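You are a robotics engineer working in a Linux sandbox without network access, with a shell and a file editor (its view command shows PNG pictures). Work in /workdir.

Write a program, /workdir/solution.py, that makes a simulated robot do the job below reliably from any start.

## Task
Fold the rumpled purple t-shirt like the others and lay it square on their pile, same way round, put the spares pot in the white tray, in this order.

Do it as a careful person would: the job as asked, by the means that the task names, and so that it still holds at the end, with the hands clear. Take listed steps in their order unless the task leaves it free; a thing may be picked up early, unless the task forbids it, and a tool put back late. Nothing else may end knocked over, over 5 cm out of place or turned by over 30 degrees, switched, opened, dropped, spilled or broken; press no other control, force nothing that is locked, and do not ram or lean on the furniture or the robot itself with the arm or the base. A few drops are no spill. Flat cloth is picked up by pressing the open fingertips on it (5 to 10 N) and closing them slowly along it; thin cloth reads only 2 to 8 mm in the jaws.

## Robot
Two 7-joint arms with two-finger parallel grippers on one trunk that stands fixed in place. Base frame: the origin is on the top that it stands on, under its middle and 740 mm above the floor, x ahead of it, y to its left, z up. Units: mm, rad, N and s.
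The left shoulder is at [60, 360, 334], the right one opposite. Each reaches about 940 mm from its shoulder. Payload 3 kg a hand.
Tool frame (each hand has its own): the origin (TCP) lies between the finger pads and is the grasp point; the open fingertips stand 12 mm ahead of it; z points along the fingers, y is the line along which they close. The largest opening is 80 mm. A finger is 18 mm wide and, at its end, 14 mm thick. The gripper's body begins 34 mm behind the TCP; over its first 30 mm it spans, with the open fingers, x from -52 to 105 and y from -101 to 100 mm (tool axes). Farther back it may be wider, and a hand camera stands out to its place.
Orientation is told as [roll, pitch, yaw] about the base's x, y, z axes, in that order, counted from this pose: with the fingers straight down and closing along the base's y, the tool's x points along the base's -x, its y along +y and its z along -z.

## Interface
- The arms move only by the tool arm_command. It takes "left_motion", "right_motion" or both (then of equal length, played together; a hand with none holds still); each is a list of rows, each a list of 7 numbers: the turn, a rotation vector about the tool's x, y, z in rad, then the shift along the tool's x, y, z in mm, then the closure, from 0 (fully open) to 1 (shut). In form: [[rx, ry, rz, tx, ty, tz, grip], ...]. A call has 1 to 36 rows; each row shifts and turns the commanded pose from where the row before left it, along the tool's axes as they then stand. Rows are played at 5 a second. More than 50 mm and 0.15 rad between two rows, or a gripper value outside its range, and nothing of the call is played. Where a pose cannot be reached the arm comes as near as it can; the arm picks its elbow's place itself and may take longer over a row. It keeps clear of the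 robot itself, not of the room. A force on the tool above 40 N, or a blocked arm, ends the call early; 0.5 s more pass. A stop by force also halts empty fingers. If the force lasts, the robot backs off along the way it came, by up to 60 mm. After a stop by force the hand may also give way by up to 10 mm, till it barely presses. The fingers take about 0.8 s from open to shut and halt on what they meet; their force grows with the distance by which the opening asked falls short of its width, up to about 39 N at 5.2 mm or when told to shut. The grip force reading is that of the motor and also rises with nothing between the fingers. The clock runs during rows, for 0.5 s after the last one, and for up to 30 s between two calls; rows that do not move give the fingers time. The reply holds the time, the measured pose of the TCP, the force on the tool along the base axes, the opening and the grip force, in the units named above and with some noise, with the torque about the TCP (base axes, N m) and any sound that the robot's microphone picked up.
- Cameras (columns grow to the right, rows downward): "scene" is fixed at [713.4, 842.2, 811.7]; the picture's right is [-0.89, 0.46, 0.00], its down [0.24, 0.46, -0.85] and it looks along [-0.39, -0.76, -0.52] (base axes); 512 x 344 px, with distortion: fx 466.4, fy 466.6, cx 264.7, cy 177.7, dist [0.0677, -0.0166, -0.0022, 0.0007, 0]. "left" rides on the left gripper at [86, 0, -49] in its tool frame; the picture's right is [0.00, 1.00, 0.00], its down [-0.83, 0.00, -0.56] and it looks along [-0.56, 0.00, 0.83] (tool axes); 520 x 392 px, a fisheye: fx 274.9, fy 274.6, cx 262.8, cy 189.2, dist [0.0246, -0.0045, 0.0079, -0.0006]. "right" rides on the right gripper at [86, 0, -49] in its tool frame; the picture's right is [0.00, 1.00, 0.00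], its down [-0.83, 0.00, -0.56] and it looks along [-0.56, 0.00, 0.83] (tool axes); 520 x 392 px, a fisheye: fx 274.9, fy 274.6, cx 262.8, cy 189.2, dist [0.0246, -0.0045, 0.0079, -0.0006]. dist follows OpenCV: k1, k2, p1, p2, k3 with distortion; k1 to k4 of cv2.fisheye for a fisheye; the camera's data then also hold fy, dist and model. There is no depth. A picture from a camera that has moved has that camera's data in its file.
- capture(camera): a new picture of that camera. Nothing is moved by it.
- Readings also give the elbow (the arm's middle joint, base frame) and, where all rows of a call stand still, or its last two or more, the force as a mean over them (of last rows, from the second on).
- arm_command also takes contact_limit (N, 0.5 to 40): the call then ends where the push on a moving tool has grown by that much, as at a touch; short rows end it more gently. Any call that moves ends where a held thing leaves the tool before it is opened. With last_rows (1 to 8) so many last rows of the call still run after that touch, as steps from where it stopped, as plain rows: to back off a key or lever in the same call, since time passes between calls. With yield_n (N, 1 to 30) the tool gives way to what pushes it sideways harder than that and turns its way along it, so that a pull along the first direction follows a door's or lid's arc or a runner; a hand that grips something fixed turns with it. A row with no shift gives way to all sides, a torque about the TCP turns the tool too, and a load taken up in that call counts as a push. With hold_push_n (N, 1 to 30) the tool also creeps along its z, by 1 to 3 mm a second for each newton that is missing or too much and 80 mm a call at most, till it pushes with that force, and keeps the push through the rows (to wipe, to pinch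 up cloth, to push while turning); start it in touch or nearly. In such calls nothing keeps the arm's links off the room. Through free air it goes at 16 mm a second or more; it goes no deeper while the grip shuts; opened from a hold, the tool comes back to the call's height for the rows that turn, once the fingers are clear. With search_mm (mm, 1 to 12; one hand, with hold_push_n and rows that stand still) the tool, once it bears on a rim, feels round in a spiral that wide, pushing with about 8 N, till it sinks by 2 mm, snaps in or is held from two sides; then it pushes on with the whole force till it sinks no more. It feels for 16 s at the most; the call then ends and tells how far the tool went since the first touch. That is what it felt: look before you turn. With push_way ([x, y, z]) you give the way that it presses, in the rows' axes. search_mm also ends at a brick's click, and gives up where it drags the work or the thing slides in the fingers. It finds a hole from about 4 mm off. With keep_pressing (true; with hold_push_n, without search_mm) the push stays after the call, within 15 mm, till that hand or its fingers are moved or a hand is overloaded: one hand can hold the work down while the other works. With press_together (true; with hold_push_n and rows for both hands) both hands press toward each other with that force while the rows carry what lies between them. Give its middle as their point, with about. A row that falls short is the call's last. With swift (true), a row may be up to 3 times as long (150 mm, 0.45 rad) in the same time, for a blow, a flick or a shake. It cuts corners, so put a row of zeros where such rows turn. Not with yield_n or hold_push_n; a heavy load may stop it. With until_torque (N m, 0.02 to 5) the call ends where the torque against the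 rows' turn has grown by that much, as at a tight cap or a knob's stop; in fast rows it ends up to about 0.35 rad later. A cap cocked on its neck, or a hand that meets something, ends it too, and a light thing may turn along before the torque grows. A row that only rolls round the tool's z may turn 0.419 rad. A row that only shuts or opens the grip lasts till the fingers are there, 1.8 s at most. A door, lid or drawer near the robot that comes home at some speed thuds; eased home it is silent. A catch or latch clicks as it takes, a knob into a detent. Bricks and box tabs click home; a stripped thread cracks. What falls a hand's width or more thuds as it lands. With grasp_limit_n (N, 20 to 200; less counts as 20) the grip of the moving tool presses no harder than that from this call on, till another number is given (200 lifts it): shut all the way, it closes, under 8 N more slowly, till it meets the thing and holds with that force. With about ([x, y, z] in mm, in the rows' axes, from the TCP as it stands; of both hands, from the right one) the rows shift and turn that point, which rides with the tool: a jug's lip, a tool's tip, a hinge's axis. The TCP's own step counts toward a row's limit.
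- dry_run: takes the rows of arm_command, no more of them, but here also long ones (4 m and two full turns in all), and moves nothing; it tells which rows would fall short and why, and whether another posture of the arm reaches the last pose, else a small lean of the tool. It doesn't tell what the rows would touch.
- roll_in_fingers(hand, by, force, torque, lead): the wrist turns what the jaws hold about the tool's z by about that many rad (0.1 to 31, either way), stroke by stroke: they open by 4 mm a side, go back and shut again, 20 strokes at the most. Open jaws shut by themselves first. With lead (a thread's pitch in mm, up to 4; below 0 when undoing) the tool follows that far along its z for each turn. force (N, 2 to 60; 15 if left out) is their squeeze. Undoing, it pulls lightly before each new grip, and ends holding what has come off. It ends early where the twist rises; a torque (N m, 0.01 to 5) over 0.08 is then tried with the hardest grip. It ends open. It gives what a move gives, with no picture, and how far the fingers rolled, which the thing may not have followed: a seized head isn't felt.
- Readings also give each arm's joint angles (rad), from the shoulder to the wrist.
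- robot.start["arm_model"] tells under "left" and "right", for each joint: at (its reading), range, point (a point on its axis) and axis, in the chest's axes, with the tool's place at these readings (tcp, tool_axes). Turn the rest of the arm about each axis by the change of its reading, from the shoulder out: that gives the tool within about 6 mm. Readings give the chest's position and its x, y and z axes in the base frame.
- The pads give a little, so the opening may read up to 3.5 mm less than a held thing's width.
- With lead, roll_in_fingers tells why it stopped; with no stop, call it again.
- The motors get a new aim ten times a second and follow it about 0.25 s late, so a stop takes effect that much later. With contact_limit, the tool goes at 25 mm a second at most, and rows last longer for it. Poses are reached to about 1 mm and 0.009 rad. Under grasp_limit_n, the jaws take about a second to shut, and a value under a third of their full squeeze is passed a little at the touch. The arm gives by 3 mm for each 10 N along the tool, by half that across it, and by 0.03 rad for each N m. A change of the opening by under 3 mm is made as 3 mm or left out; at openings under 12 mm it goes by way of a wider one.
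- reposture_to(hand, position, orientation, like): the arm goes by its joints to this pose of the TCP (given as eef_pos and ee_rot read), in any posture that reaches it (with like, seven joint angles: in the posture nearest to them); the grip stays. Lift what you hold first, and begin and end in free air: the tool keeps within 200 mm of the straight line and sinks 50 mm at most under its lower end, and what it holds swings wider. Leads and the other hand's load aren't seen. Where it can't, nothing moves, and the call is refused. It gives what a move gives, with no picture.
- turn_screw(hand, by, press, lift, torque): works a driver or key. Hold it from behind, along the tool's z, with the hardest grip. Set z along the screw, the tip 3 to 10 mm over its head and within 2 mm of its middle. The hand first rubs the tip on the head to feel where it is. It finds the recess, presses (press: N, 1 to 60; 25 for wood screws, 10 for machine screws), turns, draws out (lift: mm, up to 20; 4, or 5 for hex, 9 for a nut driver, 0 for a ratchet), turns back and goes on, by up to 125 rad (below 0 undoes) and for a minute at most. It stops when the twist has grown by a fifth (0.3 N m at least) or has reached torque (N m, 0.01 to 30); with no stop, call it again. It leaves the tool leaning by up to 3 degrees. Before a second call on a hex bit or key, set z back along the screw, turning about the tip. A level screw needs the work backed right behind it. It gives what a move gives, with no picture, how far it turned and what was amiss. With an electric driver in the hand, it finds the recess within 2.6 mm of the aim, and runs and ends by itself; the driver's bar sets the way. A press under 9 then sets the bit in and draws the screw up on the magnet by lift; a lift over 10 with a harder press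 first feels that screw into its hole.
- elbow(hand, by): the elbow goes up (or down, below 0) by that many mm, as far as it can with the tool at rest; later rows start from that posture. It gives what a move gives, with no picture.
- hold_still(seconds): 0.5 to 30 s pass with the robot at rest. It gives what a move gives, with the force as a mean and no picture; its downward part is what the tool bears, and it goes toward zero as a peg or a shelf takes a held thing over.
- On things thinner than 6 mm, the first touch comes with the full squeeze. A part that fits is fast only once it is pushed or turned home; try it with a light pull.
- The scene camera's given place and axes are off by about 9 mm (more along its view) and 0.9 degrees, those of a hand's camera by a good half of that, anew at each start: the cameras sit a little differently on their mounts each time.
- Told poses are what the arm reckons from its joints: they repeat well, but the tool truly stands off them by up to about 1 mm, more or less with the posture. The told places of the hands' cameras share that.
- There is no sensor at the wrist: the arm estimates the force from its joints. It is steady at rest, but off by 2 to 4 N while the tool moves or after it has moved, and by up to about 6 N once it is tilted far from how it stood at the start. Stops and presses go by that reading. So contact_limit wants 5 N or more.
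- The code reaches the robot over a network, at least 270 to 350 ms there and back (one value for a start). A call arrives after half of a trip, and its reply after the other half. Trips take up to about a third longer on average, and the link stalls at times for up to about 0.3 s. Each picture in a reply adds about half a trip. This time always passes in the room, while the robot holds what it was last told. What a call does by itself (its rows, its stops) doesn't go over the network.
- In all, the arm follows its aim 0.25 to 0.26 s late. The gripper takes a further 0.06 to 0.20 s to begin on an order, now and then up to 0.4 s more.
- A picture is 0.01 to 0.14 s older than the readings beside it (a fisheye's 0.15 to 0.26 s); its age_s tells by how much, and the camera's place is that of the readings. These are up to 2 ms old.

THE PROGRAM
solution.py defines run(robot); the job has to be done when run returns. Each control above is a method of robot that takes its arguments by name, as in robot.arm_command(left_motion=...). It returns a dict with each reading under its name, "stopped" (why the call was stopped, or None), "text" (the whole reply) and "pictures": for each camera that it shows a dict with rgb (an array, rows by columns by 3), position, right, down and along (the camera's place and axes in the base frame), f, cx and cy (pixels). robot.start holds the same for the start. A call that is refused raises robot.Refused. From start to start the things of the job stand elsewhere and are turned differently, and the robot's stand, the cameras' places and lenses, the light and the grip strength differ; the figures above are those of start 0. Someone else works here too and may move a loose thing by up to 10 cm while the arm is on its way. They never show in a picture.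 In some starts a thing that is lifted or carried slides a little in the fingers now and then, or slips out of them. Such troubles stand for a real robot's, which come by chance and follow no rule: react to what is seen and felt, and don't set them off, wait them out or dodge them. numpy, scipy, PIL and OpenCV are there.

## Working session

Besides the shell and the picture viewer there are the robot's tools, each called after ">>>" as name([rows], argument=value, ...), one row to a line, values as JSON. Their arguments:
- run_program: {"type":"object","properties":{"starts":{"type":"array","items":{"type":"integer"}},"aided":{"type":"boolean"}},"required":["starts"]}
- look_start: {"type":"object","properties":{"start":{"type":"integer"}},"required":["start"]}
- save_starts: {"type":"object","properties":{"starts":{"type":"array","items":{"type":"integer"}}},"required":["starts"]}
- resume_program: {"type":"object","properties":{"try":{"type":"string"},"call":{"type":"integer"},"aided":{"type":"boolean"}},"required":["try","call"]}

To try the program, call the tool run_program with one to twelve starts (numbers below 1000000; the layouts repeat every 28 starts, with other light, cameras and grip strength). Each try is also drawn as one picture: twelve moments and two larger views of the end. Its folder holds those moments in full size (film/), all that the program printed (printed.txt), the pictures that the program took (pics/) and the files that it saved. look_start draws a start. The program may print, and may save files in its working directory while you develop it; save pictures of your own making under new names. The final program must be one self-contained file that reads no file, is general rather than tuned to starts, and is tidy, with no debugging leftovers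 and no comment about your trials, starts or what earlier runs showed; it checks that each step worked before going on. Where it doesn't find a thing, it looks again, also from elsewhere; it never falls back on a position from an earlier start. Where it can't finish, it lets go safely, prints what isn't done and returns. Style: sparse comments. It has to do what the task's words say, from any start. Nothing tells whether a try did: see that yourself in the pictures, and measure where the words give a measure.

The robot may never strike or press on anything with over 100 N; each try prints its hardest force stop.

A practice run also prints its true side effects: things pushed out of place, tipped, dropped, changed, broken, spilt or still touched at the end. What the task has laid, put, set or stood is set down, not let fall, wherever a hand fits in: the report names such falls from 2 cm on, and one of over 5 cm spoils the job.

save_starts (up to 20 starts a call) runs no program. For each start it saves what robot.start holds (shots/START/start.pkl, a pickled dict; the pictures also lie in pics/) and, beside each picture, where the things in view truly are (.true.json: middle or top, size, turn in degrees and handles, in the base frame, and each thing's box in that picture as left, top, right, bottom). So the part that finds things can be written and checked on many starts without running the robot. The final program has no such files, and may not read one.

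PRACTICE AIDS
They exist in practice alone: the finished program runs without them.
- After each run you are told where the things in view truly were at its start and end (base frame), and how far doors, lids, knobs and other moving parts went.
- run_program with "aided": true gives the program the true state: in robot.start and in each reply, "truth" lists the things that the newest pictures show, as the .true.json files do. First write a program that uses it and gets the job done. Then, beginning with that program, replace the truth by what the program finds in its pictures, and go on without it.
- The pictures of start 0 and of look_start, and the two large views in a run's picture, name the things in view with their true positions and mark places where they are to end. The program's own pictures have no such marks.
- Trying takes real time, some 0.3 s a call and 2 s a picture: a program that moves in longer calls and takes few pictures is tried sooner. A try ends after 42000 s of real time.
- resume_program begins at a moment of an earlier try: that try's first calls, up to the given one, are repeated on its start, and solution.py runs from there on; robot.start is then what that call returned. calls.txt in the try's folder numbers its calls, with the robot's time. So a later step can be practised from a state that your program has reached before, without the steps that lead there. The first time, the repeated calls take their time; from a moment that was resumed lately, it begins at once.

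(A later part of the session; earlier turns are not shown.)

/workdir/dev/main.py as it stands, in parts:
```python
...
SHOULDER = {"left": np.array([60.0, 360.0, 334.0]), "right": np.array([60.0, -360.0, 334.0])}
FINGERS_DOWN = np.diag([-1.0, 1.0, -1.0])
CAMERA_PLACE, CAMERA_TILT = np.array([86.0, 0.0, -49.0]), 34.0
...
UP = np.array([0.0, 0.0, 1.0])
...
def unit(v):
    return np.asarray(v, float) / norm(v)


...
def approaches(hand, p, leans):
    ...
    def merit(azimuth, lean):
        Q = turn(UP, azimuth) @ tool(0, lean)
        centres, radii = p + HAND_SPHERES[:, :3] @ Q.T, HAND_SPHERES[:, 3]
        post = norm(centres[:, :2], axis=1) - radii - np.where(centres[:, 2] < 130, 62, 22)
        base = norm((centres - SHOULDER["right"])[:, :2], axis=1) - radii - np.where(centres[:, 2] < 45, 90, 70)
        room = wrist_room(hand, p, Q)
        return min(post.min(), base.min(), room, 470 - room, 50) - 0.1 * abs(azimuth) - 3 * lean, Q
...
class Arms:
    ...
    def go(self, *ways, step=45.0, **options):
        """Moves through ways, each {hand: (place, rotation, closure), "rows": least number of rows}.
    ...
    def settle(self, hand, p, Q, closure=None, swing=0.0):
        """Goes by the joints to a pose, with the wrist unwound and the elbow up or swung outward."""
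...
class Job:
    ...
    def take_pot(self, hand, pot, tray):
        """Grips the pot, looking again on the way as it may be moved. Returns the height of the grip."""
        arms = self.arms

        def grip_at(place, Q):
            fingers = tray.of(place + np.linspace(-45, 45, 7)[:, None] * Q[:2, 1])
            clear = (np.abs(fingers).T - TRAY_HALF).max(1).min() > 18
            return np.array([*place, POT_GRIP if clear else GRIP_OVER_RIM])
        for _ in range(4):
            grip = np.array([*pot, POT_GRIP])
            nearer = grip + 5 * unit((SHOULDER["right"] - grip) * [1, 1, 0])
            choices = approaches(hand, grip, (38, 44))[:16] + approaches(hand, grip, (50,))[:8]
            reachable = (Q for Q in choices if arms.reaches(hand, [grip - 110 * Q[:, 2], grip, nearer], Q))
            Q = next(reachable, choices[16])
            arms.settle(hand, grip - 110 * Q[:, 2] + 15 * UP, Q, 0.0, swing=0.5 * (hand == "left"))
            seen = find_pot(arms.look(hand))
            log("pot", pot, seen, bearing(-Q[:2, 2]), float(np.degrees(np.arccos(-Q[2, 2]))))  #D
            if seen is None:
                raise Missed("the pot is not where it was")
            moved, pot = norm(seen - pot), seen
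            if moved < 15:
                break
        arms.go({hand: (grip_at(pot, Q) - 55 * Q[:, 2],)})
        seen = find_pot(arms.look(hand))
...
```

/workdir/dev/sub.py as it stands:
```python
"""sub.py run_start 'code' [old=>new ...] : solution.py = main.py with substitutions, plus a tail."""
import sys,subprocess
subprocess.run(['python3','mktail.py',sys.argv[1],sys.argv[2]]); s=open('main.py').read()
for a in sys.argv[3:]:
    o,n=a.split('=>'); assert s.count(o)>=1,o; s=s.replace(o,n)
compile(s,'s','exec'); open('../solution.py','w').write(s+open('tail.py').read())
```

```bash
cd /workdir; cut -c1-260 runs/103_start221/log.txt | tail -n +2 | head -70
```

```text
  r settle t=285.3 [403.7, -269.1, 331.6] q [0.2, -0.2, 0.0, 2.3, 0.1, 1.7, 0.2] dev 0.02 None
   look right []
   tray 0.8 [294.0, -290.0]
  r settle t=287.8 [404.1, -269.0, 331.4] q [0.2, -0.2, 0.0, 2.3, 0.1, 1.7, 0.2] dev 0.02 None
   look right []
  r settle t=290.1 [343.8, -148.8, 391.8] q [0.5, -0.3, -0.0, 2.2, 0.3, 1.8, 0.5] dev 0.01 None
   look right []
  r settle t=292.4 [338.1, -289.7, 241.2] q [0.2, -0.3, 0.0, 2.6, 0.1, 1.4, 0.1] dev 0.0 None
   look right []
   tray 0.77 [292.0, -290.0]
STEP pot [-16.48, -101.38] [292.0, -290.0] 290.44 -215.36
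  r settle t=295.7 [455.4, -429.6, 331.3] q [-0.1, -0.1, -0.1, 2.1, -0.1, 1.7, -0.1] dev 0.05 None
  l settle t=298.5 [373.4, -120.0, 330.9] q [0.4, 0.4, 0.5, 1.7, 0.3, 1.6, 0.9] dev 0.03 None
  l n=1 t=299.6 [373.8, -119.5, 331.0] off [-0.1, 0.5, -0.29] w 47.9 F [-4.4, -1.5, 0.2] q [0.4, 0.4, 0.5, 1.7, 0.3, 1.6, 0.9]
SETBACK a pose is out of reach (it found no way there; nothing moved)
  l n=3 t=303.3 [373.8, -119.5, 330.9] off [-0.1, 0.5, -0.39] w 58.9 F [-4.7, -1.5, 0.2] q [0.4, 0.4, 0.5, 1.7, 0.3, 1.6, 0.9]
  l n=7 t=305.9 [481.6, -118.9, 461.9] off [-22.62, 1.1, -14.0] w 58.9 F [-2.8, -1.0, 0.8] q [0.5, 0.9, 0.5, 0.4, 0.1, 2.2, 1.0]
   TEXT out of reach ['left hand out of reach, approached as far as the arm can: row 7 (row 7: the arm is stretched; short by 27.0 mm and 0.0 rad)']
  l settle t=310.0 [403.8, 270.9, 331.5] q [0.2, -0.2, -0.0, 2.3, 0.1, 1.7, 0.2] dev 0.0 None
  l n=1 t=311.4 [403.9, 271.1, 331.4] off [0.0, 0.64, 0.11] w 47.9 F [-2.9, -2.0, 0.1] q [0.2, -0.2, -0.0, 2.3, 0.1, 1.7, 0.2]
  r settle t=313.9 [404.0, -270.0, 331.4] q [0.2, -0.2, 0.0, 2.3, 0.1, 1.7, 0.2] dev 0.02 None
   look right []
   tray 0.82 [294.0, -290.0]
  r settle t=316.5 [404.0, -270.0, 331.4] q [0.2, -0.2, 0.0, 2.3, 0.1, 1.7, 0.2] dev 0.02 None
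   look right []
  r settle t=318.8 [343.8, -149.1, 391.3] q [0.5, -0.3, 0.0, 2.2, 0.3, 1.8, 0.5] dev 0.01 None
   look right []
  r settle t=321.8 [338.4, -289.5, 241.3] q [0.2, -0.3, 0.0, 2.6, 0.1, 1.4, 0.1] dev 0.0 None
   look right []
   tray 0.79 [294.0, -290.0]
STEP pot [-14.42, -101.44] [294.0, -290.0] 290.37 -215.33
  r settle t=325.1 [455.4, -429.1, 331.7] q [-0.1, -0.1, -0.0, 2.1, -0.1, 1.7, -0.1] dev 0.02 None
  l settle t=327.9 [375.2, -119.1, 330.7] q [0.4, 0.4, 0.5, 1.7, 0.3, 1.6, 0.8] dev 0.02 None
SETBACK a pose is out of reach (it found no way there; nothing moved)
  l n=3 t=332.3 [373.7, -120.1, 331.1] off [-0.2, -0.1, -0.19] w 58.9 F [-2.2, -0.6, 0.3] q [0.4, 0.4, 0.5, 1.7, 0.3, 1.6, 0.9]
  l n=7 t=334.9 [481.0, -119.5, 461.2] off [-23.22, 0.5, -14.7] w 58.9 F [-3.4, -0.5, 0.6] q [0.6, 0.9, 0.5, 0.5, 0.2, 2.2, 1.0]
   TEXT out of reach ['left hand out of reach, approached as far as the arm can: row 7 (row 7: the arm is stretched; short by 28.0 mm and 0.0 rad)']
  l settle t=339.0 [403.6, 270.7, 331.3] q [0.1, -0.2, 0.1, 2.3, 0.1, 1.7, 0.2] dev 0.06 None
  l n=1 t=340.3 [403.6, 270.4, 331.2] off [-0.3, -0.06, -0.09] w 47.9 F [-3.0, -1.3, -1.2] q [0.1, -0.2, 0.1, 2.3, 0.1, 1.7, 0.2]
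  r settle t=342.6 [403.8, -270.2, 331.6] q [0.2, -0.2, -0.0, 2.3, 0.1, 1.7, 0.2] dev 0.0 None
   look right []
   tray 0.8 [294.0, -290.0]
  r settle t=345.4 [403.8, -270.2, 331.6] q [0.2, -0.2, -0.0, 2.3, 0.1, 1.7, 0.2] dev 0.0 None
   look right []
  r settle t=347.6 [343.7, -149.9, 391.7] q [0.5, -0.3, -0.0, 2.2, 0.3, 1.8, 0.5] dev 0.0 None
   look right []
  r settle t=350.6 [338.4, -289.6, 241.4] q [0.2, -0.3, -0.0, 2.6, 0.1, 1.4, 0.1] dev 0.0 None
   look right []
   tray 0.78 [290.0, -290.0]
STEP pot [-15.88, -101.43] [290.0, -290.0] 289.43 -212.96
  r settle t=354.0 [455.1, -429.1, 331.3] q [-0.1, -0.1, -0.1, 2.1, -0.1, 1.7, -0.1] dev 0.06 None
  l settle t=356.8 [374.1, -119.6, 331.0] q [0.4, 0.4, 0.5, 1.7, 0.3, 1.6, 0.9] dev 0.02 None
SETBACK a pose is out of reach (it found no way there; nothing moved)
  l n=3 t=361.5 [374.1, -119.6, 331.0] off [0.2, 0.4, -0.29] w 58.9 F [-2.5, -0.8, 0.2] q [0.4, 0.4, 0.5, 1.7, 0.3, 1.6, 0.9]
  l n=7 t=364.0 [480.9, -119.6, 461.2] off [-23.32, 0.4, -14.7] w 58.9 F [-4.4, -2.9, -0.7] q [0.6, 0.9, 0.5, 0.5, 0.2, 2.2, 1.0]
   TEXT out of reach ['left hand out of reach, approached as far as the arm can: row 7 (row 7: the arm is stretched; short by 28.0 mm and 0.0 rad)']
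  l settle t=368.0 [404.1, 270.6, 331.6] q [0.1, -0.2, 0.1, 2.3, 0.1, 1.7, 0.2] dev 0.07 None
  l n=1 t=369.3 [404.0, 270.5, 331.3] off [0.1, 0.04, 0.01] w 47.9 F [-3.1, -2.1, -0.4] q [0.1, -0.2, 0.1, 2.3, 0.1, 1.7, 0.2]
  r settle t=371.0 [404.1, -269.1, 331.4] q [0.2, -0.2, 0.0, 2.3, 0.1, 1.7, 0.2] dev 0.01 None
   look right []
   tray 0.82 [294.0, -290.0]
  r settle t=373.5 [404.1, -269.0, 331.5] q [0.2, -0.2, 0.0, 2.3, 0.1, 1.7, 0.2] dev 0.01 None
   look right []
  r settle t=375.9 [343.8, -149.1, 391.4] q [0.5, -0.3, -0.0, 2.2, 0.3, 1.8, 0.5] dev 0.0 None
   look right []
  r settle t=378.2 [337.8, -289.6, 241.7] q [0.2, -0.3, -0.0, 2.6, 0.1, 1.4, 0.1] dev 0.0 None
   look right []
   tray 0.77 [290.0, -292.0]
STEP pot [-13.81, -101.63] [290.0, -292.0] 274.93 -230.11
  r settle t=381.5 [454.6, -429.2, 330.8] q [-0.1, -0.1, -0.0, 2.1, -0.1, 1.7, -0.1] dev 0.05 None
```

```bash
cd /workdir/dev; python3 - <<'Q'
s=open('main.py').read()
s=s.replace('''            arms.settle(hand, grip - 110 * Q[:, 2] + 15 * UP, Q, 0.0, swing=0.5 * (hand == "left"))
''','''            ready = grip - 110 * Q[:, 2] + 15 * UP, Q, 0.0
            if hand == "right":
                arms.settle(hand, *ready)
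            else:
                arms.go({hand: ready})
''')
open('main.py','w').write(s)
Q
python3 sub.py 097_start221 'job.stow_pot()'
```

```text
(no output)
```

>>> resume_program(try="097_start221", call=116)

```text
start 221: the program ran to its end; ended at 337 s after 33 calls; force stops 0; side effects: none; picture: runs/104_start221/film.png
truly, at the start (base frame, mm): purple t-shirt middle [225.0, 71.0, 22.0], its own corners (two of the hem, then the upper outer ends) [[275.0, 96.0, 3.0], [221.0, 65.0, 2.0], [190.0, 132.0, 1.0], [272.0, -42.0, 2.0]], the middle of its top edge [180.0, 35.0, 2.0], 22% lying open; spares pot middle [48.0, -115.0, 17.0], turned -36.0 degrees; order tray top [289.0, -287.0, 4.0], turned 112.0 degrees; white tray middle [289.0, -287.0, 11.0], turned 112.0 degrees
truly, at the end (base frame, mm): purple t-shirt middle [282.0, 485.0, 55.0], its own corners (two of the hem, then the upper outer ends) [[187.0, 446.0, 48.0], [200.0, 525.0, 59.0], [240.0, 423.0, 66.0], [248.0, 551.0, 59.0]], the middle of its top edge [168.0, 475.0, 43.0], 26% lying open; spares pot middle [282.0, -295.0, 21.0], turned 10.0 degrees; order tray top [289.0, -287.0, 4.0], turned 112.0 degrees; white tray middle [289.0, -287.0, 11.0], turned 112.0 degrees; folded purple t-shirt middle [275.0, 485.0, 31.0], turned 91.0 degrees; folded purple t-shirt middle [265.0, 481.0, 10.0], turned 89.0 degrees
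```

```bash
cd /workdir; cut -c1-260 runs/104_start221/log.txt | tail -n +12 | head -50
```

```text
STEP pot [-14.8, -101.44] [292.0, -290.0] 289.76 -213.83
  r settle t=296.9 [455.3, -430.0, 331.0] q [-0.1, -0.1, -0.0, 2.1, -0.1, 1.7, -0.1] dev 0.05 None
  l settle t=299.6 [373.4, -120.3, 331.4] q [0.4, 0.4, 0.5, 1.7, 0.3, 1.6, 0.9] dev 0.03 None
  l n=1 t=300.8 [374.0, -119.5, 331.5] off [0.1, 0.5, 0.21] w 47.9 F [-3.6, -1.6, -1.2] q [0.4, 0.4, 0.5, 1.7, 0.3, 1.6, 0.9]
  l n=9 t=305.7 [44.8, -134.8, 126.2] off [0.95, 0.5, -0.48] w 79.9 F [-3.6, -0.7, 1.0] q [0.7, 0.5, 0.7, 2.1, 0.2, 1.0, 0.8]
   look left []
pot [-14.8, -101.44] [-19.61, -102.07] -30.0 38.0
  l n=2 t=307.6 [10.2, -118.5, 68.5] off [0.49, 0.5, 0.16] w 79.9 F [-2.4, -2.3, -0.1] q [0.8, 0.6, 0.7, 2.2, 0.2, 0.9, 0.8]
   look left []
pot close [-16.66, -103.13]
  l n=4 t=310.7 [-8.7, -108.0, 37.1] off [7.96, -4.87, 12.1] w 79.9 F [-3.0, -2.6, 0.5] q [0.9, 0.7, 0.7, 2.2, 0.2, 0.8, 0.8]
   TEXT out of reach ["left hand out of reach, approached as far as the arm can: row 4 (row 4: the arm would meet the robot's body; short by 13.0 mm and 0.0 rad)"]
  l n=3 t=314.2 [-8.6, -108.1, 37.0] off [0.1, -0.1, -0.1] w 35.5 F [-2.9, -2.7, 0.8] q [0.9, 0.7, 0.7, 2.2, 0.2, 0.8, 0.8]
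  l n=19 t=318.9 [291.7, -291.3, 73.9] off [-0.3, -1.3, 0.8] w 35.5 F [-3.9, 1.3, -0.7] q [0.7, 0.9, 0.5, 1.5, 0.4, 0.9, 1.1]
   look left []
   tray 0.64 [286.0, -290.0]
  l n=6 t=322.1 [291.6, -290.8, 41.1] off [-0.4, -0.8, 2.0] w 35.5 F [-3.9, 0.8, 1.5] q [0.7, 1.0, 0.4, 1.5, 0.4, 0.9, 1.1]
placed at [292.0, -290.0, 39.1]
  l n=3 t=323.8 [291.5, -290.8, 40.0] off [-0.5, -0.8, 0.9] w 48.5 F [-3.9, -0.6, 0.0] q [0.7, 1.0, 0.4, 1.5, 0.4, 0.9, 1.1]
  l n=7 t=326.1 [423.5, -271.3, 180.7] off [-0.57, -0.25, 0.68] w 48.5 F [-2.2, -0.1, 0.8] q [0.6, 0.9, 0.4, 1.2, 0.3, 1.3, 1.2]
  l settle t=329.2 [404.5, 270.6, 332.0] q [0.2, -0.2, 0.0, 2.3, 0.1, 1.7, 0.2] dev 0.02 None
  r settle t=330.8 [403.8, -269.5, 331.0] q [0.2, -0.2, 0.0, 2.3, 0.1, 1.7, 0.2] dev 0.01 None
   look right []
   tray 0.83 [294.0, -290.0]
  r settle t=333.6 [403.8, -269.3, 331.1] q [0.2, -0.2, 0.0, 2.3, 0.1, 1.7, 0.2] dev 0.01 None
   look right []
  r settle t=335.9 [338.0, -290.2, 240.9] q [0.2, -0.3, 0.0, 2.6, 0.1, 1.4, 0.1] dev 0.01 None
   look right []
   tray 0.81 [290.0, -292.0]
STEP pot [281.31, -297.22] [290.0, -292.0] -2.28 -9.88
```

```bash
cd /workdir/dev; python3 - <<'Q'
s=open('main.py').read()
s=s.replace('''            nearer = grip + 5 * unit((SHOULDER["right"] - grip) * [1, 1, 0])
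''','''            nearer = grip + 5 * unit((obstacle - grip) * [1, 1, 0])
''').replace('''Returns the height of the grip."""
        arms = self.arms
''','''Returns the height of the grip."""
        arms, obstacle = self.arms, SHOULDER["right"] if hand == "right" else POST
''').replace('''FINGERS_DOWN = np.diag''','''POST = np.zeros(3)
FINGERS_DOWN = np.diag''').replace('post = norm(centres[:, :2], axis=1)','post = norm((centres - POST)[:, :2], axis=1)')
open('main.py','w').write(s)
Q
python3 sub.py 097_start221 'job.stow_pot()'
```

```text
(no output)
```

>>> resume_program(try="097_start221", call=116)

```text
start 221: the program ran to its end; ended at 337 s after 33 calls; force stops 0; side effects: none; picture: runs/105_start221/film.png
truly, at the start (base frame, mm): purple t-shirt middle [225.0, 71.0, 22.0], its own corners (two of the hem, then the upper outer ends) [[275.0, 96.0, 3.0], [221.0, 65.0, 2.0], [190.0, 132.0, 1.0], [272.0, -42.0, 2.0]], the middle of its top edge [180.0, 35.0, 2.0], 22% lying open; spares pot middle [48.0, -115.0, 17.0], turned -36.0 degrees; order tray top [289.0, -287.0, 4.0], turned 112.0 degrees; white tray middle [289.0, -287.0, 11.0], turned 112.0 degrees
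truly, at the end (base frame, mm): purple t-shirt middle [282.0, 485.0, 55.0], its own corners (two of the hem, then the upper outer ends) [[187.0, 446.0, 48.0], [200.0, 525.0, 59.0], [240.0, 423.0, 66.0], [248.0, 551.0, 59.0]], the middle of its top edge [168.0, 475.0, 43.0], 26% lying open; spares pot middle [279.0, -294.0, 21.0], turned 9.0 degrees; order tray top [289.0, -287.0, 4.0], turned 112.0 degrees; white tray middle [289.0, -287.0, 11.0], turned 112.0 degrees; folded purple t-shirt middle [275.0, 485.0, 31.0], turned 91.0 degrees; folded purple t-shirt middle [265.0, 481.0, 10.0], turned 89.0 degrees
```

```bash
cd /workdir; cut -c1-260 runs/105_start221/log.txt | tail -n +12 | head -24; cd dev; python3 sub.py 097_start218 'job.fold_far_side(); job.fold_in_half(); job.lay_on_pile(); job.check_pile()'
```

```text
STEP pot [-14.7, -101.26] [290.0, -290.0] 289.14 -211.81
  r settle t=296.5 [454.5, -430.1, 330.7] q [-0.1, -0.1, -0.0, 2.1, -0.1, 1.7, -0.1] dev 0.04 None
  l settle t=299.1 [372.9, -120.0, 331.0] q [0.4, 0.4, 0.5, 1.7, 0.3, 1.6, 0.9] dev 0.03 None
  l n=1 t=300.1 [373.6, -119.7, 331.2] off [-0.3, 0.3, -0.09] w 47.9 F [-1.6, 0.5, 0.3] q [0.4, 0.4, 0.5, 1.7, 0.3, 1.6, 0.9]
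  l n=9 t=305.0 [44.7, -134.8, 127.3] off [0.75, 0.32, 0.62] w 79.9 F [-2.6, 0.9, -0.3] q [0.7, 0.5, 0.7, 2.1, 0.2, 1.0, 0.8]
   look left []
pot [-14.7, -101.26] [-19.86, -102.23] -30.0 38.0
  l n=2 t=306.9 [10.1, -118.8, 68.7] off [0.64, 0.36, 0.36] w 79.9 F [-2.0, -1.3, 0.2] q [0.8, 0.6, 0.7, 2.2, 0.2, 0.9, 0.8]
   look left []
pot close [-16.94, -103.28]
  l n=4 t=310.1 [-8.9, -107.8, 36.7] off [8.04, -4.52, 11.7] w 79.9 F [-3.3, -1.8, 2.2] q [0.9, 0.7, 0.7, 2.2, 0.2, 0.8, 0.8]
   TEXT out of reach ["left hand out of reach, approached as far as the arm can: row 4 (row 4: the arm would meet the robot's body; short by 13.0 mm and 0.0 rad)"]
  l n=3 t=313.7 [-8.8, -107.8, 36.7] off [0.1, 0.0, 0.0] w 35.5 F [-3.7, -1.5, 2.3] q [0.9, 0.7, 0.7, 2.2, 0.2, 0.8, 0.8]
  l n=19 t=318.5 [289.6, -289.3, 71.6] off [-0.4, 0.7, -1.1] w 35.5 F [-4.8, 0.2, -1.9] q [0.7, 0.9, 0.5, 1.5, 0.4, 0.9, 1.2]
   look left []
   tray 0.61 [284.0, -290.0]
  l n=6 t=321.9 [289.7, -290.1, 40.4] off [-0.3, -0.1, 1.7] w 35.5 F [-3.6, 0.0, 1.2] q [0.7, 1.0, 0.4, 1.5, 0.4, 0.9, 1.1]
   TEXT stopped in row 6 (left hand): the force on the tool changed by as much as was asked; the commanded pose now lies on the row's line, as far along as the tool got ["stopped in row 6 (left hand): the force on the tool changed by as much as was asked; the 
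placed at [289.7, -290.1, 40.4]
  l n=3 t=323.7 [289.6, -290.1, 40.3] off [-0.1, 0.0, -0.1] w 48.5 F [-3.8, 0.2, 0.4] q [0.7, 1.0, 0.4, 1.5, 0.4, 0.9, 1.1]
  l n=7 t=326.7 [420.7, -272.0, 181.5] off [-0.96, -0.49, 0.0] w 48.5 F [-2.2, 0.4, -0.1] q [0.6, 0.9, 0.4, 1.2, 0.3, 1.3, 1.2]
  l settle t=329.7 [403.9, 270.4, 331.7] q [0.2, -0.2, 0.0, 2.3, 0.1, 1.7, 0.2] dev 0.04 None
  r settle t=331.4 [403.9, -269.2, 331.7] q [0.2, -0.2, 0.0, 2.3, 0.1, 1.7, 0.2] dev 0.02 None
   look right []
```

>>> resume_program(try="097_start218", call=41)

```text
start 218: the program ran to its end; ended at 222 s after 48 calls; force stops 0; side effects: none; picture: runs/106_start218/film.png
truly, at the start (base frame, mm): purple t-shirt middle [266.0, -175.0, 22.0], its own corners (two of the hem, then the upper outer ends) [[321.0, -166.0, 3.0], [261.0, -179.0, 2.0], [251.0, -106.0, 1.0], [277.0, -297.0, 2.0]], the middle of its top edge [212.0, -196.0, 2.0], 22% lying open; spares pot middle [54.0, -631.0, 17.0], turned 17.0 degrees; order tray top [228.0, -585.0, 4.0], turned 71.0 degrees; white tray middle [228.0, -585.0, 11.0], turned 71.0 degrees
truly, at the end (base frame, mm): purple t-shirt middle [277.0, 188.0, 55.0], its own corners (two of the hem, then the upper outer ends) [[182.0, 157.0, 51.0], [170.0, 232.0, 44.0], [231.0, 143.0, 61.0], [234.0, 245.0, 57.0]], the middle of its top edge [165.0, 192.0, 43.0], 26% lying open; spares pot middle [54.0, -631.0, 17.0], turned 17.0 degrees; order tray top [228.0, -585.0, 4.0], turned 71.0 degrees; folded purple t-shirt middle [275.0, 185.0, 31.0], turned 91.0 degrees; folded purple t-shirt middle [265.0, 181.0, 10.0], turned 89.0 degrees; white tray middle [228.0, -585.0, 11.0], turned 71.0 degrees
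```

```bash
cd /workdir; cut -c1-230 runs/106_start218/log.txt | tail -n +12 | grep -v "look left" | head -70
```

```text
  l n=2 t=117.2 [533.2, -24.1, -131.5] off [0.2, 0.12, 0.43] w 80.0 F [-1.3, -2.8, -0.2] q [0.2, 1.5, 0.2, 1.1, 1.1, 1.4, 0.5]
tip [481.0, -52.22, -143.93] [480.15, -67.5, -145.78] 1.1 [[481.0, -68.0, -145.0], [481.0, -66.0, -144.0], [481.0, -66.0, -145.0]]
  l n=6 t=120.8 [478.3, -84.1, -133.6] off [0.28, -0.48, 0.18] w 2.5 F [1.4, -0.2, -1.3] q [0.3, 1.6, 0.3, 1.0, 1.1, 1.5, 0.6]
  r n=10 t=129.0 [470.1, -368.2, 14.6] off [0.1, 0.19, 2.3] w 2.5 F [1.1, -0.9, 7.0] q [-0.3, 0.4, 0.1, 2.6, -0.5, 0.1, -1.2]
far fold 55.76 77.0 release -110.3 -56.16
  l n=35 t=136.8 [321.3, -40.3, 82.4] off [-0.19, -0.78, 0.4] w 2.5 F [1.6, 0.9, -0.5] q [-0.1, 0.5, 0.8, 2.5, 1.6, 0.7, -3.5]
  r n=35 t=136.8 [343.4, -334.7, 26.0] off [-0.31, -0.2, 0.0] w 2.3 F [-0.3, -1.0, -0.3] q [-0.4, 0.2, 0.4, 2.8, -0.2, 0.4, -1.3]
  l n=3 t=138.6 [337.0, 2.4, 103.7] off [-0.03, -0.69, 0.65] w 39.5 F [-0.9, -0.1, -1.1] q [-0.2, 0.4, 0.7, 2.5, 1.5, 0.8, -3.4]
  r n=4 t=140.2 [318.2, -331.6, 63.9] off [-1.76, -0.56, -0.1] w 39.8 F [0.5, -1.5, 0.7] q [-0.4, 0.0, 0.5, 3.0, 0.1, 0.5, -1.5]
  l n=7 t=142.5 [440.7, -18.3, 220.1] off [-0.3, -0.81, 0.1] w 47.5 F [-0.4, -0.5, -1.4] q [-0.2, 0.2, 0.7, 2.3, 1.3, 1.0, -2.2]
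  r n=7 t=142.5 [430.7, -430.0, 140.3] off [-0.3, -0.51, 0.3] w 39.8 F [-0.6, -0.9, 0.6] q [-0.6, -0.1, 0.4, 2.7, -0.0, 0.7, -1.4]
  r settle t=144.4 [450.3, -590.5, 220.3] q [-0.7, -0.0, 0.2, 2.4, -0.1, 0.9, -0.8] dev 0.23 None
  l settle t=149.4 [405.2, -152.1, 341.0] q [0.8, 0.5, 0.0, 1.4, 0.4, 1.7, 0.8] dev 0.04 None
strip [331.2, -313.58] 82.04 hem -40.49 -60.04 top 383.21 sides [(-80, 78), (-84, 85), (-85, 87), (-82, 89), (-78, 89), (-86, 88), (-89, 87)]
hem grips {'left': np.float64(-56.17981981535084), 'right': np.float64(71.7561689688508)} {'left': np.float64(-33.4924349813202), 'right': np.float64(-31.73656495814631)}
  l settle t=152.2 [283.8, -246.4, 100.0] q [0.8, 0.7, 0.5, 1.8, -0.3, 0.8, 1.2] dev 0.02 None
  r settle t=156.2 [551.1, -334.5, 160.0] q [0.0, 0.4, -0.0, 2.0, 0.1, 1.3, -3.0] dev 0.01 None
  l n=10 t=159.1 [271.4, -337.8, 44.9] off [0.47, 1.17, -0.1] w 44.5 F [-0.3, 0.9, -2.5] q [0.9, 1.1, 0.5, 1.2, -0.3, 1.0, 1.2]
  r n=10 t=159.1 [397.5, -354.9, 44.9] off [-0.37, 0.06, -0.1] w 42.8 F [0.5, -1.3, 0.3] q [-0.0, 0.3, 0.0, 2.5, 0.1, 0.8, -3.1]
  l n=9 t=168.2 [271.7, -339.9, 18.1] off [0.77, -0.93, 2.6] w 5.8 F [-0.7, 1.3, 4.1] q [0.9, 1.1, 0.4, 1.2, -0.3, 1.0, 1.2]
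  r n=9 t=168.2 [399.0, -354.4, 16.9] off [1.13, 0.56, 1.4] w 3.4 F [0.8, -1.0, 6.9] q [0.0, 0.4, -0.0, 2.5, 0.1, 0.8, -3.1]
  l n=18 t=172.6 [322.5, 29.0, 47.9] off [0.11, 0.14, -0.1] w 5.4 F [-1.6, -0.4, -0.9] q [0.5, 0.3, 0.3, 2.6, -0.5, 0.2, 1.1]
  r n=18 t=172.6 [449.1, 10.0, 48.4] off [0.25, 0.61, 0.4] w 3.2 F [1.0, -1.1, 1.8] q [0.4, 0.6, 0.3, 2.0, 0.3, 1.0, -2.5]
  l n=2 t=174.4 [337.3, 27.3, 90.1] off [0.06, 0.52, 0.1] w 44.4 F [-2.0, -0.5, 0.3] q [0.4, 0.2, 0.4, 2.6, -0.3, 0.3, 1.0]
  r n=2 t=174.4 [463.0, 7.2, 89.8] off [-0.7, -0.11, -0.2] w 43.7 F [0.5, -1.4, -0.2] q [0.4, 0.6, 0.3, 1.9, 0.2, 1.0, -2.5]
  l n=12 t=178.4 [362.2, -39.6, 140.3] off [0.2, -0.11, 0.3] w 44.4 F [-2.6, 2.9, 0.8] q [0.5, 0.2, 0.4, 2.4, -0.2, 0.5, 1.0]
  r n=12 t=178.4 [532.9, -338.8, 140.1] off [0.9, 0.69, 0.1] w 43.7 F [0.3, -1.5, 0.3] q [-0.0, 0.4, 0.0, 2.1, 0.1, 1.2, -3.0]
  r settle t=180.3 [521.9, -329.5, 170.0] q [0.0, 0.3, -0.0, 2.0, 0.1, 1.4, -3.0] dev 0.01 None
  r n=1 t=181.5 [521.9, -329.6, 169.8] off [-0.1, -0.11, -0.2] w 55.7 F [0.2, -0.2, 0.4] q [0.0, 0.3, -0.0, 2.0, 0.1, 1.4, -3.0]
  l settle t=184.0 [387.7, 182.4, 311.1] q [0.4, -0.2, 0.0, 2.3, 0.2, 1.6, 0.3] dev 0.02 None
  l n=1 t=185.5 [387.7, 182.1, 310.8] off [0.08, 0.44, -0.49] w 48.4 F [0.7, -0.8, -2.3] q [0.4, -0.2, 0.0, 2.3, 0.2, 1.6, 0.3]
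   skew 0.35 0.0
   pile [293.59, 181.85] (array([279.2, 182.8]), 220, 183)
  l settle t=188.6 [404.4, -89.9, 340.6] q [0.8, 0.3, -0.0, 1.6, 0.4, 1.7, 0.7] dev 0.01 None
packet [361.21, -153.03] length 234.05 extent 0.0 220.43 sides [(-86, 86), (-86, 83), (-91, 80), (-96, 80), (-97, 78), (-86, 75)]
  l settle t=191.5 [339.6, -134.8, 139.6] q [1.1, 0.4, -0.0, 2.1, -0.3, 0.7, 1.2] dev 0.02 None
  l settle t=192.7 [299.5, -135.4, 70.4] q [1.2, 0.5, -0.0, 2.2, -0.4, 0.6, 1.3] dev 0.02 None
  l n=6 t=194.9 [299.8, -134.7, 70.4] off [0.49, 0.03, 0.4] w 48.4 F [-0.7, 1.7, -0.6] q [1.2, 0.5, -0.0, 2.2, -0.4, 0.6, 1.3]
  r n=6 t=194.9 [417.4, -152.4, 69.7] off [-0.27, 0.03, -0.3] w 49.7 F [0.8, -1.3, 1.5] q [0.2, 0.3, 0.2, 2.4, 0.4, 0.9, -3.0]
  l n=12 t=198.1 [302.2, -115.6, 20.4] off [-0.16, -2.66, 3.9] w 8.6 F [-1.1, -0.3, 7.2] q [1.2, 0.6, -0.1, 2.2, -0.4, 0.4, 1.4]
  r n=12 t=198.1 [423.0, -132.0, 20.4] off [2.28, -1.35, 3.9] w 8.8 F [0.0, -4.0, 12.4] q [0.2, 0.5, 0.2, 2.3, 0.4, 0.8, -3.0]
  l n=9 t=200.8 [366.9, -43.6, 281.4] off [0.22, -0.48, 0.35] w 7.4 F [-0.8, 0.3, -0.1] q [0.8, -0.1, 0.1, 2.4, 0.2, 0.7, 0.1]
  r n=9 t=200.8 [464.8, -112.7, 280.9] off [0.09, -0.94, -0.15] w 7.3 F [0.7, -0.7, -0.6] q [0.2, 0.1, 0.2, 2.0, 0.4, 1.5, -2.3]
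  l n=11 t=203.8 [400.7, -6.0, 310.2] off [0.49, 0.41, 0.15] w 7.3 F [-1.1, 1.6, -1.0] q [0.8, -0.1, -0.1, 2.3, 0.3, 1.0, -0.9]
  r n=11 t=203.8 [410.9, -126.6, 309.2] off [0.26, -0.98, -0.85] w 7.2 F [0.3, -1.1, -1.0] q [0.2, -0.4, 0.2, 2.6, 0.9, 1.1, -1.8]
hang lead 1.14 rise -1.31 corner 96.45 short -5.62 spread 59.83
  l n=10 t=207.1 [185.8, 244.6, 279.0] off [-0.36, 0.1, -0.08] w 7.2 F [0.0, 0.3, 0.7] q [0.6, -0.5, -0.4, 2.8, 0.3, 1.8, -1.2]
  r n=10 t=207.1 [188.2, 123.9, 279.8] off [-0.36, -0.96, -0.59] w 7.0 F [0.4, -0.1, -0.7] q [0.5, -0.0, 0.5, 2.4, 1.4, 1.2, -1.1]
  l n=8 t=209.7 [367.3, 248.0, 71.2] off [0.43, -0.12, -0.11] w 7.3 F [-1.3, 0.6, -0.6] q [0.6, 0.3, -0.4, 2.5, 0.5, 1.0, -1.7]
  r n=8 t=209.7 [370.8, 127.7, 71.4] off [0.25, -0.8, -0.14] w 7.1 F [1.0, -0.8, -0.8] q [0.5, 0.6, 0.3, 2.1, 1.2, 0.8, -1.6]
  l n=9 t=212.8 [440.2, 219.9, 220.1] off [0.23, -0.84, 0.1] w 36.2 F [-1.3, 1.5, -1.8] q [0.7, 0.1, -0.4, 2.2, 0.2, 1.4, -1.0]
  r n=9 t=212.8 [436.3, -99.6, 220.1] off [-0.07, -0.21, 0.1] w 36.1 F [1.3, -1.1, -0.8] q [0.2, 0.1, 0.1, 2.4, 1.0, 1.2, -1.7]
  r settle t=215.7 [404.8, -570.4, 331.3] q [-0.4, -0.1, -0.0, 2.1, -0.2, 1.6, -0.4] dev 0.03 None
  r n=1 t=217.1 [404.9, -570.1, 331.1] off [0.0, -0.61, -0.19] w 48.1 F [0.2, -0.4, 1.1] q [-0.4, -0.1, -0.0, 2.1, -0.2, 1.6, -0.4]
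  l settle t=219.9 [387.2, 183.4, 321.4] q [0.4, -0.2, 0.0, 2.3, 0.2, 1.6, 0.3] dev 0.0 None
  l n=1 t=221.1 [387.3, 183.4, 321.3] off [-0.28, -0.41, 0.01] w 48.2 F [-0.8, -1.8, -1.5] q [0.4, -0.2, -0.0, 2.3, 0.2, 1.6, 0.3]
   skew 0.32 0.0
final [272.0, 190.5] [1.0, 0.0] 228.0 193.0 from [278.7, 182.51] heart 2.68
```

```bash
cd /workdir/dev; python3 sub.py 097_start221 'job.stow_pot()' 'overhead([330, -120, 420]), swing=0.5)=>overhead([330, -120, 420]), swing=1.0)'
```

```text
(no output)
```

>>> resume_program(try="097_start221", call=116)

```text
start 221: the program ran to its end; ended at 340 s after 36 calls; force stops 0; side effects: none; picture: runs/107_start221/film.png
truly, at the start (base frame, mm): purple t-shirt middle [225.0, 71.0, 22.0], its own corners (two of the hem, then the upper outer ends) [[275.0, 96.0, 3.0], [221.0, 65.0, 2.0], [190.0, 132.0, 1.0], [272.0, -42.0, 2.0]], the middle of its top edge [180.0, 35.0, 2.0], 22% lying open; spares pot middle [48.0, -115.0, 17.0], turned -36.0 degrees; order tray top [289.0, -287.0, 4.0], turned 112.0 degrees; white tray middle [289.0, -287.0, 11.0], turned 112.0 degrees
truly, at the end (base frame, mm): purple t-shirt middle [282.0, 485.0, 55.0], its own corners (two of the hem, then the upper outer ends) [[187.0, 446.0, 48.0], [200.0, 525.0, 59.0], [240.0, 423.0, 66.0], [248.0, 551.0, 59.0]], the middle of its top edge [168.0, 475.0, 43.0], 26% lying open; spares pot middle [281.0, -294.0, 21.0], turned 12.0 degrees; order tray top [289.0, -287.0, 4.0], turned 112.0 degrees; white tray middle [289.0, -287.0, 11.0], turned 112.0 degrees; folded purple t-shirt middle [275.0, 485.0, 31.0], turned 91.0 degrees; folded purple t-shirt middle [265.0, 481.0, 10.0], turned 89.0 degrees
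```

```bash
cd /workdir; cut -c1-260 $(ls -d runs/1*_start221 | tail -1)/log.txt | tail -n +12 | head -24
```

```text
STEP pot [-14.7, -101.26] [290.0, -290.0] 289.14 -211.81
  r settle t=296.8 [454.6, -430.1, 331.2] q [-0.1, -0.1, -0.1, 2.1, -0.1, 1.7, -0.1] dev 0.06 None
  l settle t=299.5 [372.8, -119.9, 331.4] q [0.0, 0.5, 1.0, 1.7, 0.1, 1.5, 1.0] dev 0.01 None
  l n=1 t=300.6 [373.9, -119.9, 331.3] off [0.0, 0.1, 0.01] w 47.9 F [-4.2, -1.4, -1.7] q [0.0, 0.5, 1.0, 1.7, 0.1, 1.5, 1.0]
  l n=9 t=304.8 [43.9, -134.6, 126.5] off [-0.05, 0.52, -0.18] w 79.9 F [-3.3, -2.2, 0.2] q [0.5, 0.7, 1.0, 2.1, -0.1, 1.0, 1.0]
   look left []
pot [-14.7, -101.26] [-19.88, -102.1] -30.0 38.0
  l n=2 t=306.8 [9.5, -118.4, 68.2] off [0.06, 0.63, -0.14] w 79.9 F [-3.8, 0.4, 1.4] q [0.6, 0.8, 0.9, 2.2, -0.1, 0.9, 1.0]
   look left []
pot close [-17.09, -103.29]
  l n=4 t=309.7 [-8.7, -107.8, 38.1] off [8.39, -4.51, 13.1] w 79.9 F [-4.0, -1.1, 2.9] q [0.6, 0.8, 0.9, 2.2, -0.1, 0.8, 1.0]
   TEXT out of reach ["left hand out of reach, approached as far as the arm can: row 3 (row 3: the arm would meet the robot's body; short by 3.0 mm and 0.0 rad)"]
  l n=2 t=310.7 [-8.6, -107.9, 38.2] off [8.49, -4.61, 13.2] w 79.9 F [-4.0, -1.1, 2.9] q [0.6, 0.8, 0.9, 2.2, -0.1, 0.8, 1.0]
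   TEXT out of reach ["left hand out of reach, approached as far as the arm can: row 1 (row 1: the arm would meet the robot's body; short by 8.0 mm and 0.0 rad)"]
  l n=2 t=311.8 [-8.6, -107.9, 38.2] off [8.49, -4.61, 13.2] w 79.9 F [-4.2, -0.9, 3.1] q [0.6, 0.8, 0.9, 2.2, -0.1, 0.8, 1.0]
   TEXT out of reach ["left hand out of reach, approached as far as the arm can: row 1 (row 1: the arm would meet the robot's body; short by 8.0 mm and 0.0 rad)"]
  l n=2 t=313.0 [-8.6, -107.9, 38.2] off [8.49, -4.61, 13.2] w 79.9 F [-4.0, -1.0, 2.9] q [0.6, 0.8, 0.9, 2.2, -0.1, 0.8, 1.0]
   TEXT out of reach ["left hand out of reach, approached as far as the arm can: row 1 (row 1: the arm would meet the robot's body; short by 8.0 mm and 0.0 rad)"]
  l n=3 t=316.5 [-8.6, -107.9, 38.1] off [0.0, 0.0, -0.1] w 35.5 F [-4.0, -1.1, 3.2] q [0.6, 0.8, 0.9, 2.2, -0.1, 0.8, 1.0]
  l n=19 t=321.2 [290.2, -289.7, 73.1] off [0.2, 0.3, -1.1] w 35.5 F [-5.4, -0.1, 0.3] q [0.5, 1.0, 0.7, 1.5, 0.1, 0.9, 1.3]
   look left []
   tray 0.63 [284.0, -290.0]
  l n=6 t=324.7 [290.7, -289.3, 41.8] off [0.7, 0.7, 1.6] w 35.5 F [-6.7, 0.7, 2.5] q [0.5, 1.1, 0.7, 1.5, 0.0, 0.8, 1.3]
   TEXT stopped in row 6 (left hand): the force on the tool changed by as much as was asked; the commanded pose now lies on the row's line, as far along as the tool got ["stopped in row 6 (left hand): the force on the tool changed by as much as was asked; the 
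```

```bash
cd /workdir/dev; python3 sub.py 097_start221 '
grip = np.array([-17., -103, POT_GRIP])
arms.settle("right", *overhead(job.at(-60, -800, 420)))
arms.settle("left", *overhead([330, -120, 420]), swing=0.5)
for real in (AJAR, 0.0):
    arms.go({"left": (None, None, real)})
    for Q in approaches("left", grip, (38, 44))[:10]:
        out = []
        for c in (AJAR, 0.0):
            rows = rows_between([arms.aim["left"]] + [(p, Q, c) for p in (grip - 110 * Q[:, 2], grip, grip + [0, 5, 0])])
            out.append(robot.dry_run(left_motion=rows)["text"][10:120].replace("\n", " | "))
        log(real, round(bearing(-Q[:2, 2])), round(np.degrees(np.arccos(-Q[2, 2]))), out)
'
```

```text
(no output)
```

>>> resume_program(try="097_start221", call=116)

```text
start 221: the program ran to its end; ended at 309 s after 45 calls; force stops 0; side effects: none; picture: runs/108_start221/film.png
truly, at the start (base frame, mm): purple t-shirt middle [225.0, 71.0, 22.0], its own corners (two of the hem, then the upper outer ends) [[275.0, 96.0, 3.0], [221.0, 65.0, 2.0], [190.0, 132.0, 1.0], [272.0, -42.0, 2.0]], the middle of its top edge [180.0, 35.0, 2.0], 22% lying open; spares pot middle [48.0, -115.0, 17.0], turned -36.0 degrees; order tray top [289.0, -287.0, 4.0], turned 112.0 degrees; white tray middle [289.0, -287.0, 11.0], turned 112.0 degrees
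truly, at the end (base frame, mm): purple t-shirt middle [282.0, 485.0, 55.0], its own corners (two of the hem, then the upper outer ends) [[187.0, 446.0, 48.0], [200.0, 525.0, 59.0], [240.0, 423.0, 66.0], [248.0, 551.0, 59.0]], the middle of its top edge [168.0, 475.0, 43.0], 26% lying open; spares pot middle [-17.0, -101.0, 17.0], turned -36.0 degrees; order tray top [289.0, -287.0, 4.0], turned 112.0 degrees; white tray middle [289.0, -287.0, 11.0], turned 112.0 degrees
```

```bash
cd /workdir; cut -c1-260 $(ls -d runs/1*_start221 | tail -1)/log.txt | tail -n +5
```

```text
  l n=1 t=291.7 [374.1, -120.3, 330.9] off [0.2, -0.3, -0.39] w 47.9 F [-3.6, -0.7, 0.8] q [0.4, 0.4, 0.5, 1.7, 0.3, 1.6, 0.9]
0.4 -50 38 ['would fall short: row 1, 2, 3 (row 1: the arm would meet the other arm; short by 57.0 mm and 0.122 rad; anothe', 'would fall short: row 1, 2, 3 (row 1: the arm would meet the other arm; short by 57.0 mm and 0.122 rad; anothe']
0.4 -40 38 ['would fall short: row 1, 2 (row 1: the arm would meet the other arm; short by 21.0 mm and 0.035 rad; another p', 'would fall short: row 1, 2 (row 1: the arm would meet the other arm; short by 21.0 mm and 0.035 rad; another p']
0.4 -60 38 ['would fall short: row 1, 2, 3 (row 1: the arm would meet the other arm; short by 92.0 mm and 0.227 rad; anothe', 'would fall short: row 1, 2, 3 (row 1: the arm would meet the other arm; short by 92.0 mm and 0.227 rad; anothe']
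0.4 -30 38 ['is in reach', 'is in reach']
0.4 -70 38 ['would fall short: row 1, 2, 3 (row 1: the arm would meet the other arm; short by 120.0 mm and 0.349 rad; anoth', 'would fall short: row 1, 2, 3 (row 1: the arm would meet the other arm; short by 120.0 mm and 0.349 rad; anoth']
0.4 -50 44 ['would fall short: row 1, 2 (row 1: the arm would meet the other arm; short by 33.0 mm and 0.07 rad; another po', 'would fall short: row 1, 2 (row 1: the arm would meet the other arm; short by 33.0 mm and 0.07 rad; another po']
0.4 -80 38 ['would fall short: row 1, 2, 3 (row 1: the arm would meet the other arm; short by 154.0 mm and 0.489 rad; anoth', 'would fall short: row 1, 2, 3 (row 1: the arm would meet the other arm; short by 154.0 mm and 0.489 rad; anoth']
0.4 -60 44 ['would fall short: row 1, 2, 3 (row 1: the arm would meet the other arm; short by 82.0 mm and 0.209 rad; anothe', 'would fall short: row 1, 2, 3 (row 1: the arm would meet the other arm; short by 82.0 mm and 0.209 rad; anothe']
0.4 -40 44 ["would fall short: row 1 (row 1: the arm would meet the robot's body; short by 34.0 mm and 0.052 rad; another p", "would fall short: row 1 (row 1: the arm would meet the robot's body; short by 34.0 mm and 0.052 rad; another p"]
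0.4 -90 38 ['would fall short: row 1, 2, 3 (row 1: the arm would meet the other arm; short by 200.0 mm and 0.698 rad; anoth', 'would fall short: row 1, 2, 3 (row 1: the arm would meet the other arm; short by 200.0 mm and 0.698 rad; anoth']
  l n=1 t=301.2 [374.1, -120.3, 330.9] off [0.2, -0.3, -0.39] w 79.9 F [-3.5, -0.7, 0.8] q [0.4, 0.4, 0.5, 1.7, 0.3, 1.6, 0.9]
0.0 -50 38 ['would fall short: row 1, 2, 3 (row 1: the arm would meet the other arm; short by 57.0 mm and 0.122 rad; anothe', 'would fall short: row 1, 2, 3 (row 1: the arm would meet the other arm; short by 57.0 mm and 0.122 rad; anothe']
0.0 -40 38 ['would fall short: row 1, 2 (row 1: the arm would meet the other arm; short by 21.0 mm and 0.035 rad; no clear ', 'would fall short: row 1, 2 (row 1: the arm would meet the other arm; short by 21.0 mm and 0.035 rad; no clear ']
0.0 -60 38 ['would fall short: row 1, 2, 3 (row 1: the arm would meet the other arm; short by 92.0 mm and 0.227 rad; anothe', 'would fall short: row 1, 2, 3 (row 1: the arm would meet the other arm; short by 92.0 mm and 0.227 rad; anothe']
0.0 -30 38 ["would fall short: row 2, 3 (row 2: the arm would meet the robot's body; short by 15.0 mm and 0.0 rad; no clear", "would fall short: row 2, 3 (row 2: the arm would meet the robot's body; short by 15.0 mm and 0.0 rad; no clear"]
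0.0 -70 38 ['would fall short: row 1, 2, 3 (row 1: the arm would meet the other arm; short by 120.0 mm and 0.349 rad; anoth', 'would fall short: row 1, 2, 3 (row 1: the arm would meet the other arm; short by 120.0 mm and 0.349 rad; anoth']
0.0 -50 44 ['would fall short: row 1, 2 (row 1: the arm would meet the other arm; short by 33.0 mm and 0.07 rad; another po', 'would fall short: row 1, 2 (row 1: the arm would meet the other arm; short by 33.0 mm and 0.07 rad; another po']
0.0 -80 38 ['would fall short: row 1, 2, 3 (row 1: the arm would meet the other arm; short by 154.0 mm and 0.489 rad; anoth', 'would fall short: row 1, 2, 3 (row 1: the arm would meet the other arm; short by 154.0 mm and 0.489 rad; anoth']
0.0 -60 44 ['would fall short: row 1, 2, 3 (row 1: the arm would meet the other arm; short by 82.0 mm and 0.209 rad; anothe', 'would fall short: row 1, 2, 3 (row 1: the arm would meet the other arm; short by 82.0 mm and 0.209 rad; anothe']
0.0 -40 44 ["would fall short: row 1 (row 1: the arm would meet the robot's body; short by 34.0 mm and 0.052 rad; no clear ", "would fall short: row 1 (row 1: the arm would meet the robot's body; short by 34.0 mm and 0.052 rad; no clear "]
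0.0 -90 38 ['would fall short: row 1, 2, 3 (row 1: the arm would meet the other arm; short by 200.0 mm and 0.698 rad; anoth', 'would fall short: row 1, 2, 3 (row 1: the arm would meet the other arm; short by 200.0 mm and 0.698 rad; anoth']
```

```bash
cd /workdir/dev; python3 - <<'Q'
s=open('main.py').read()
s=s.replace('''            ready = grip - 110 * Q[:, 2] + 15 * UP, Q, 0.0
            if hand == "right":
                arms.settle(hand, *ready)
            else:
                arms.go({hand: ready})
''','''            ready = grip - 110 * Q[:, 2] + 15 * UP
            if hand == "right":
                arms.settle(hand, ready, Q, 0.0)
            else:
                arms.go({hand: (ready, Q, 0.3)})
''')
open('main.py','w').write(s)
Q
python3 sub.py 097_start221 'job.stow_pot()'
```

```text
(no output)
```

>>> resume_program(try="097_start221", call=116)

```text
start 221: the program ran to its end; ended at 338 s after 33 calls; force stops 0; side effects: none; picture: runs/109_start221/film.png
truly, at the start (base frame, mm): purple t-shirt middle [225.0, 71.0, 22.0], its own corners (two of the hem, then the upper outer ends) [[275.0, 96.0, 3.0], [221.0, 65.0, 2.0], [190.0, 132.0, 1.0], [272.0, -42.0, 2.0]], the middle of its top edge [180.0, 35.0, 2.0], 22% lying open; spares pot middle [48.0, -115.0, 17.0], turned -36.0 degrees; order tray top [289.0, -287.0, 4.0], turned 112.0 degrees; white tray middle [289.0, -287.0, 11.0], turned 112.0 degrees
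truly, at the end (base frame, mm): purple t-shirt middle [282.0, 485.0, 55.0], its own corners (two of the hem, then the upper outer ends) [[187.0, 446.0, 48.0], [200.0, 525.0, 59.0], [240.0, 423.0, 66.0], [248.0, 551.0, 59.0]], the middle of its top edge [168.0, 475.0, 43.0], 26% lying open; spares pot middle [291.0, -291.0, 21.0], turned 14.0 degrees; order tray top [289.0, -287.0, 4.0], turned 112.0 degrees; white tray middle [289.0, -287.0, 11.0], turned 112.0 degrees; folded purple t-shirt middle [275.0, 485.0, 31.0], turned 91.0 degrees; folded purple t-shirt middle [265.0, 481.0, 10.0], turned 89.0 degrees
```

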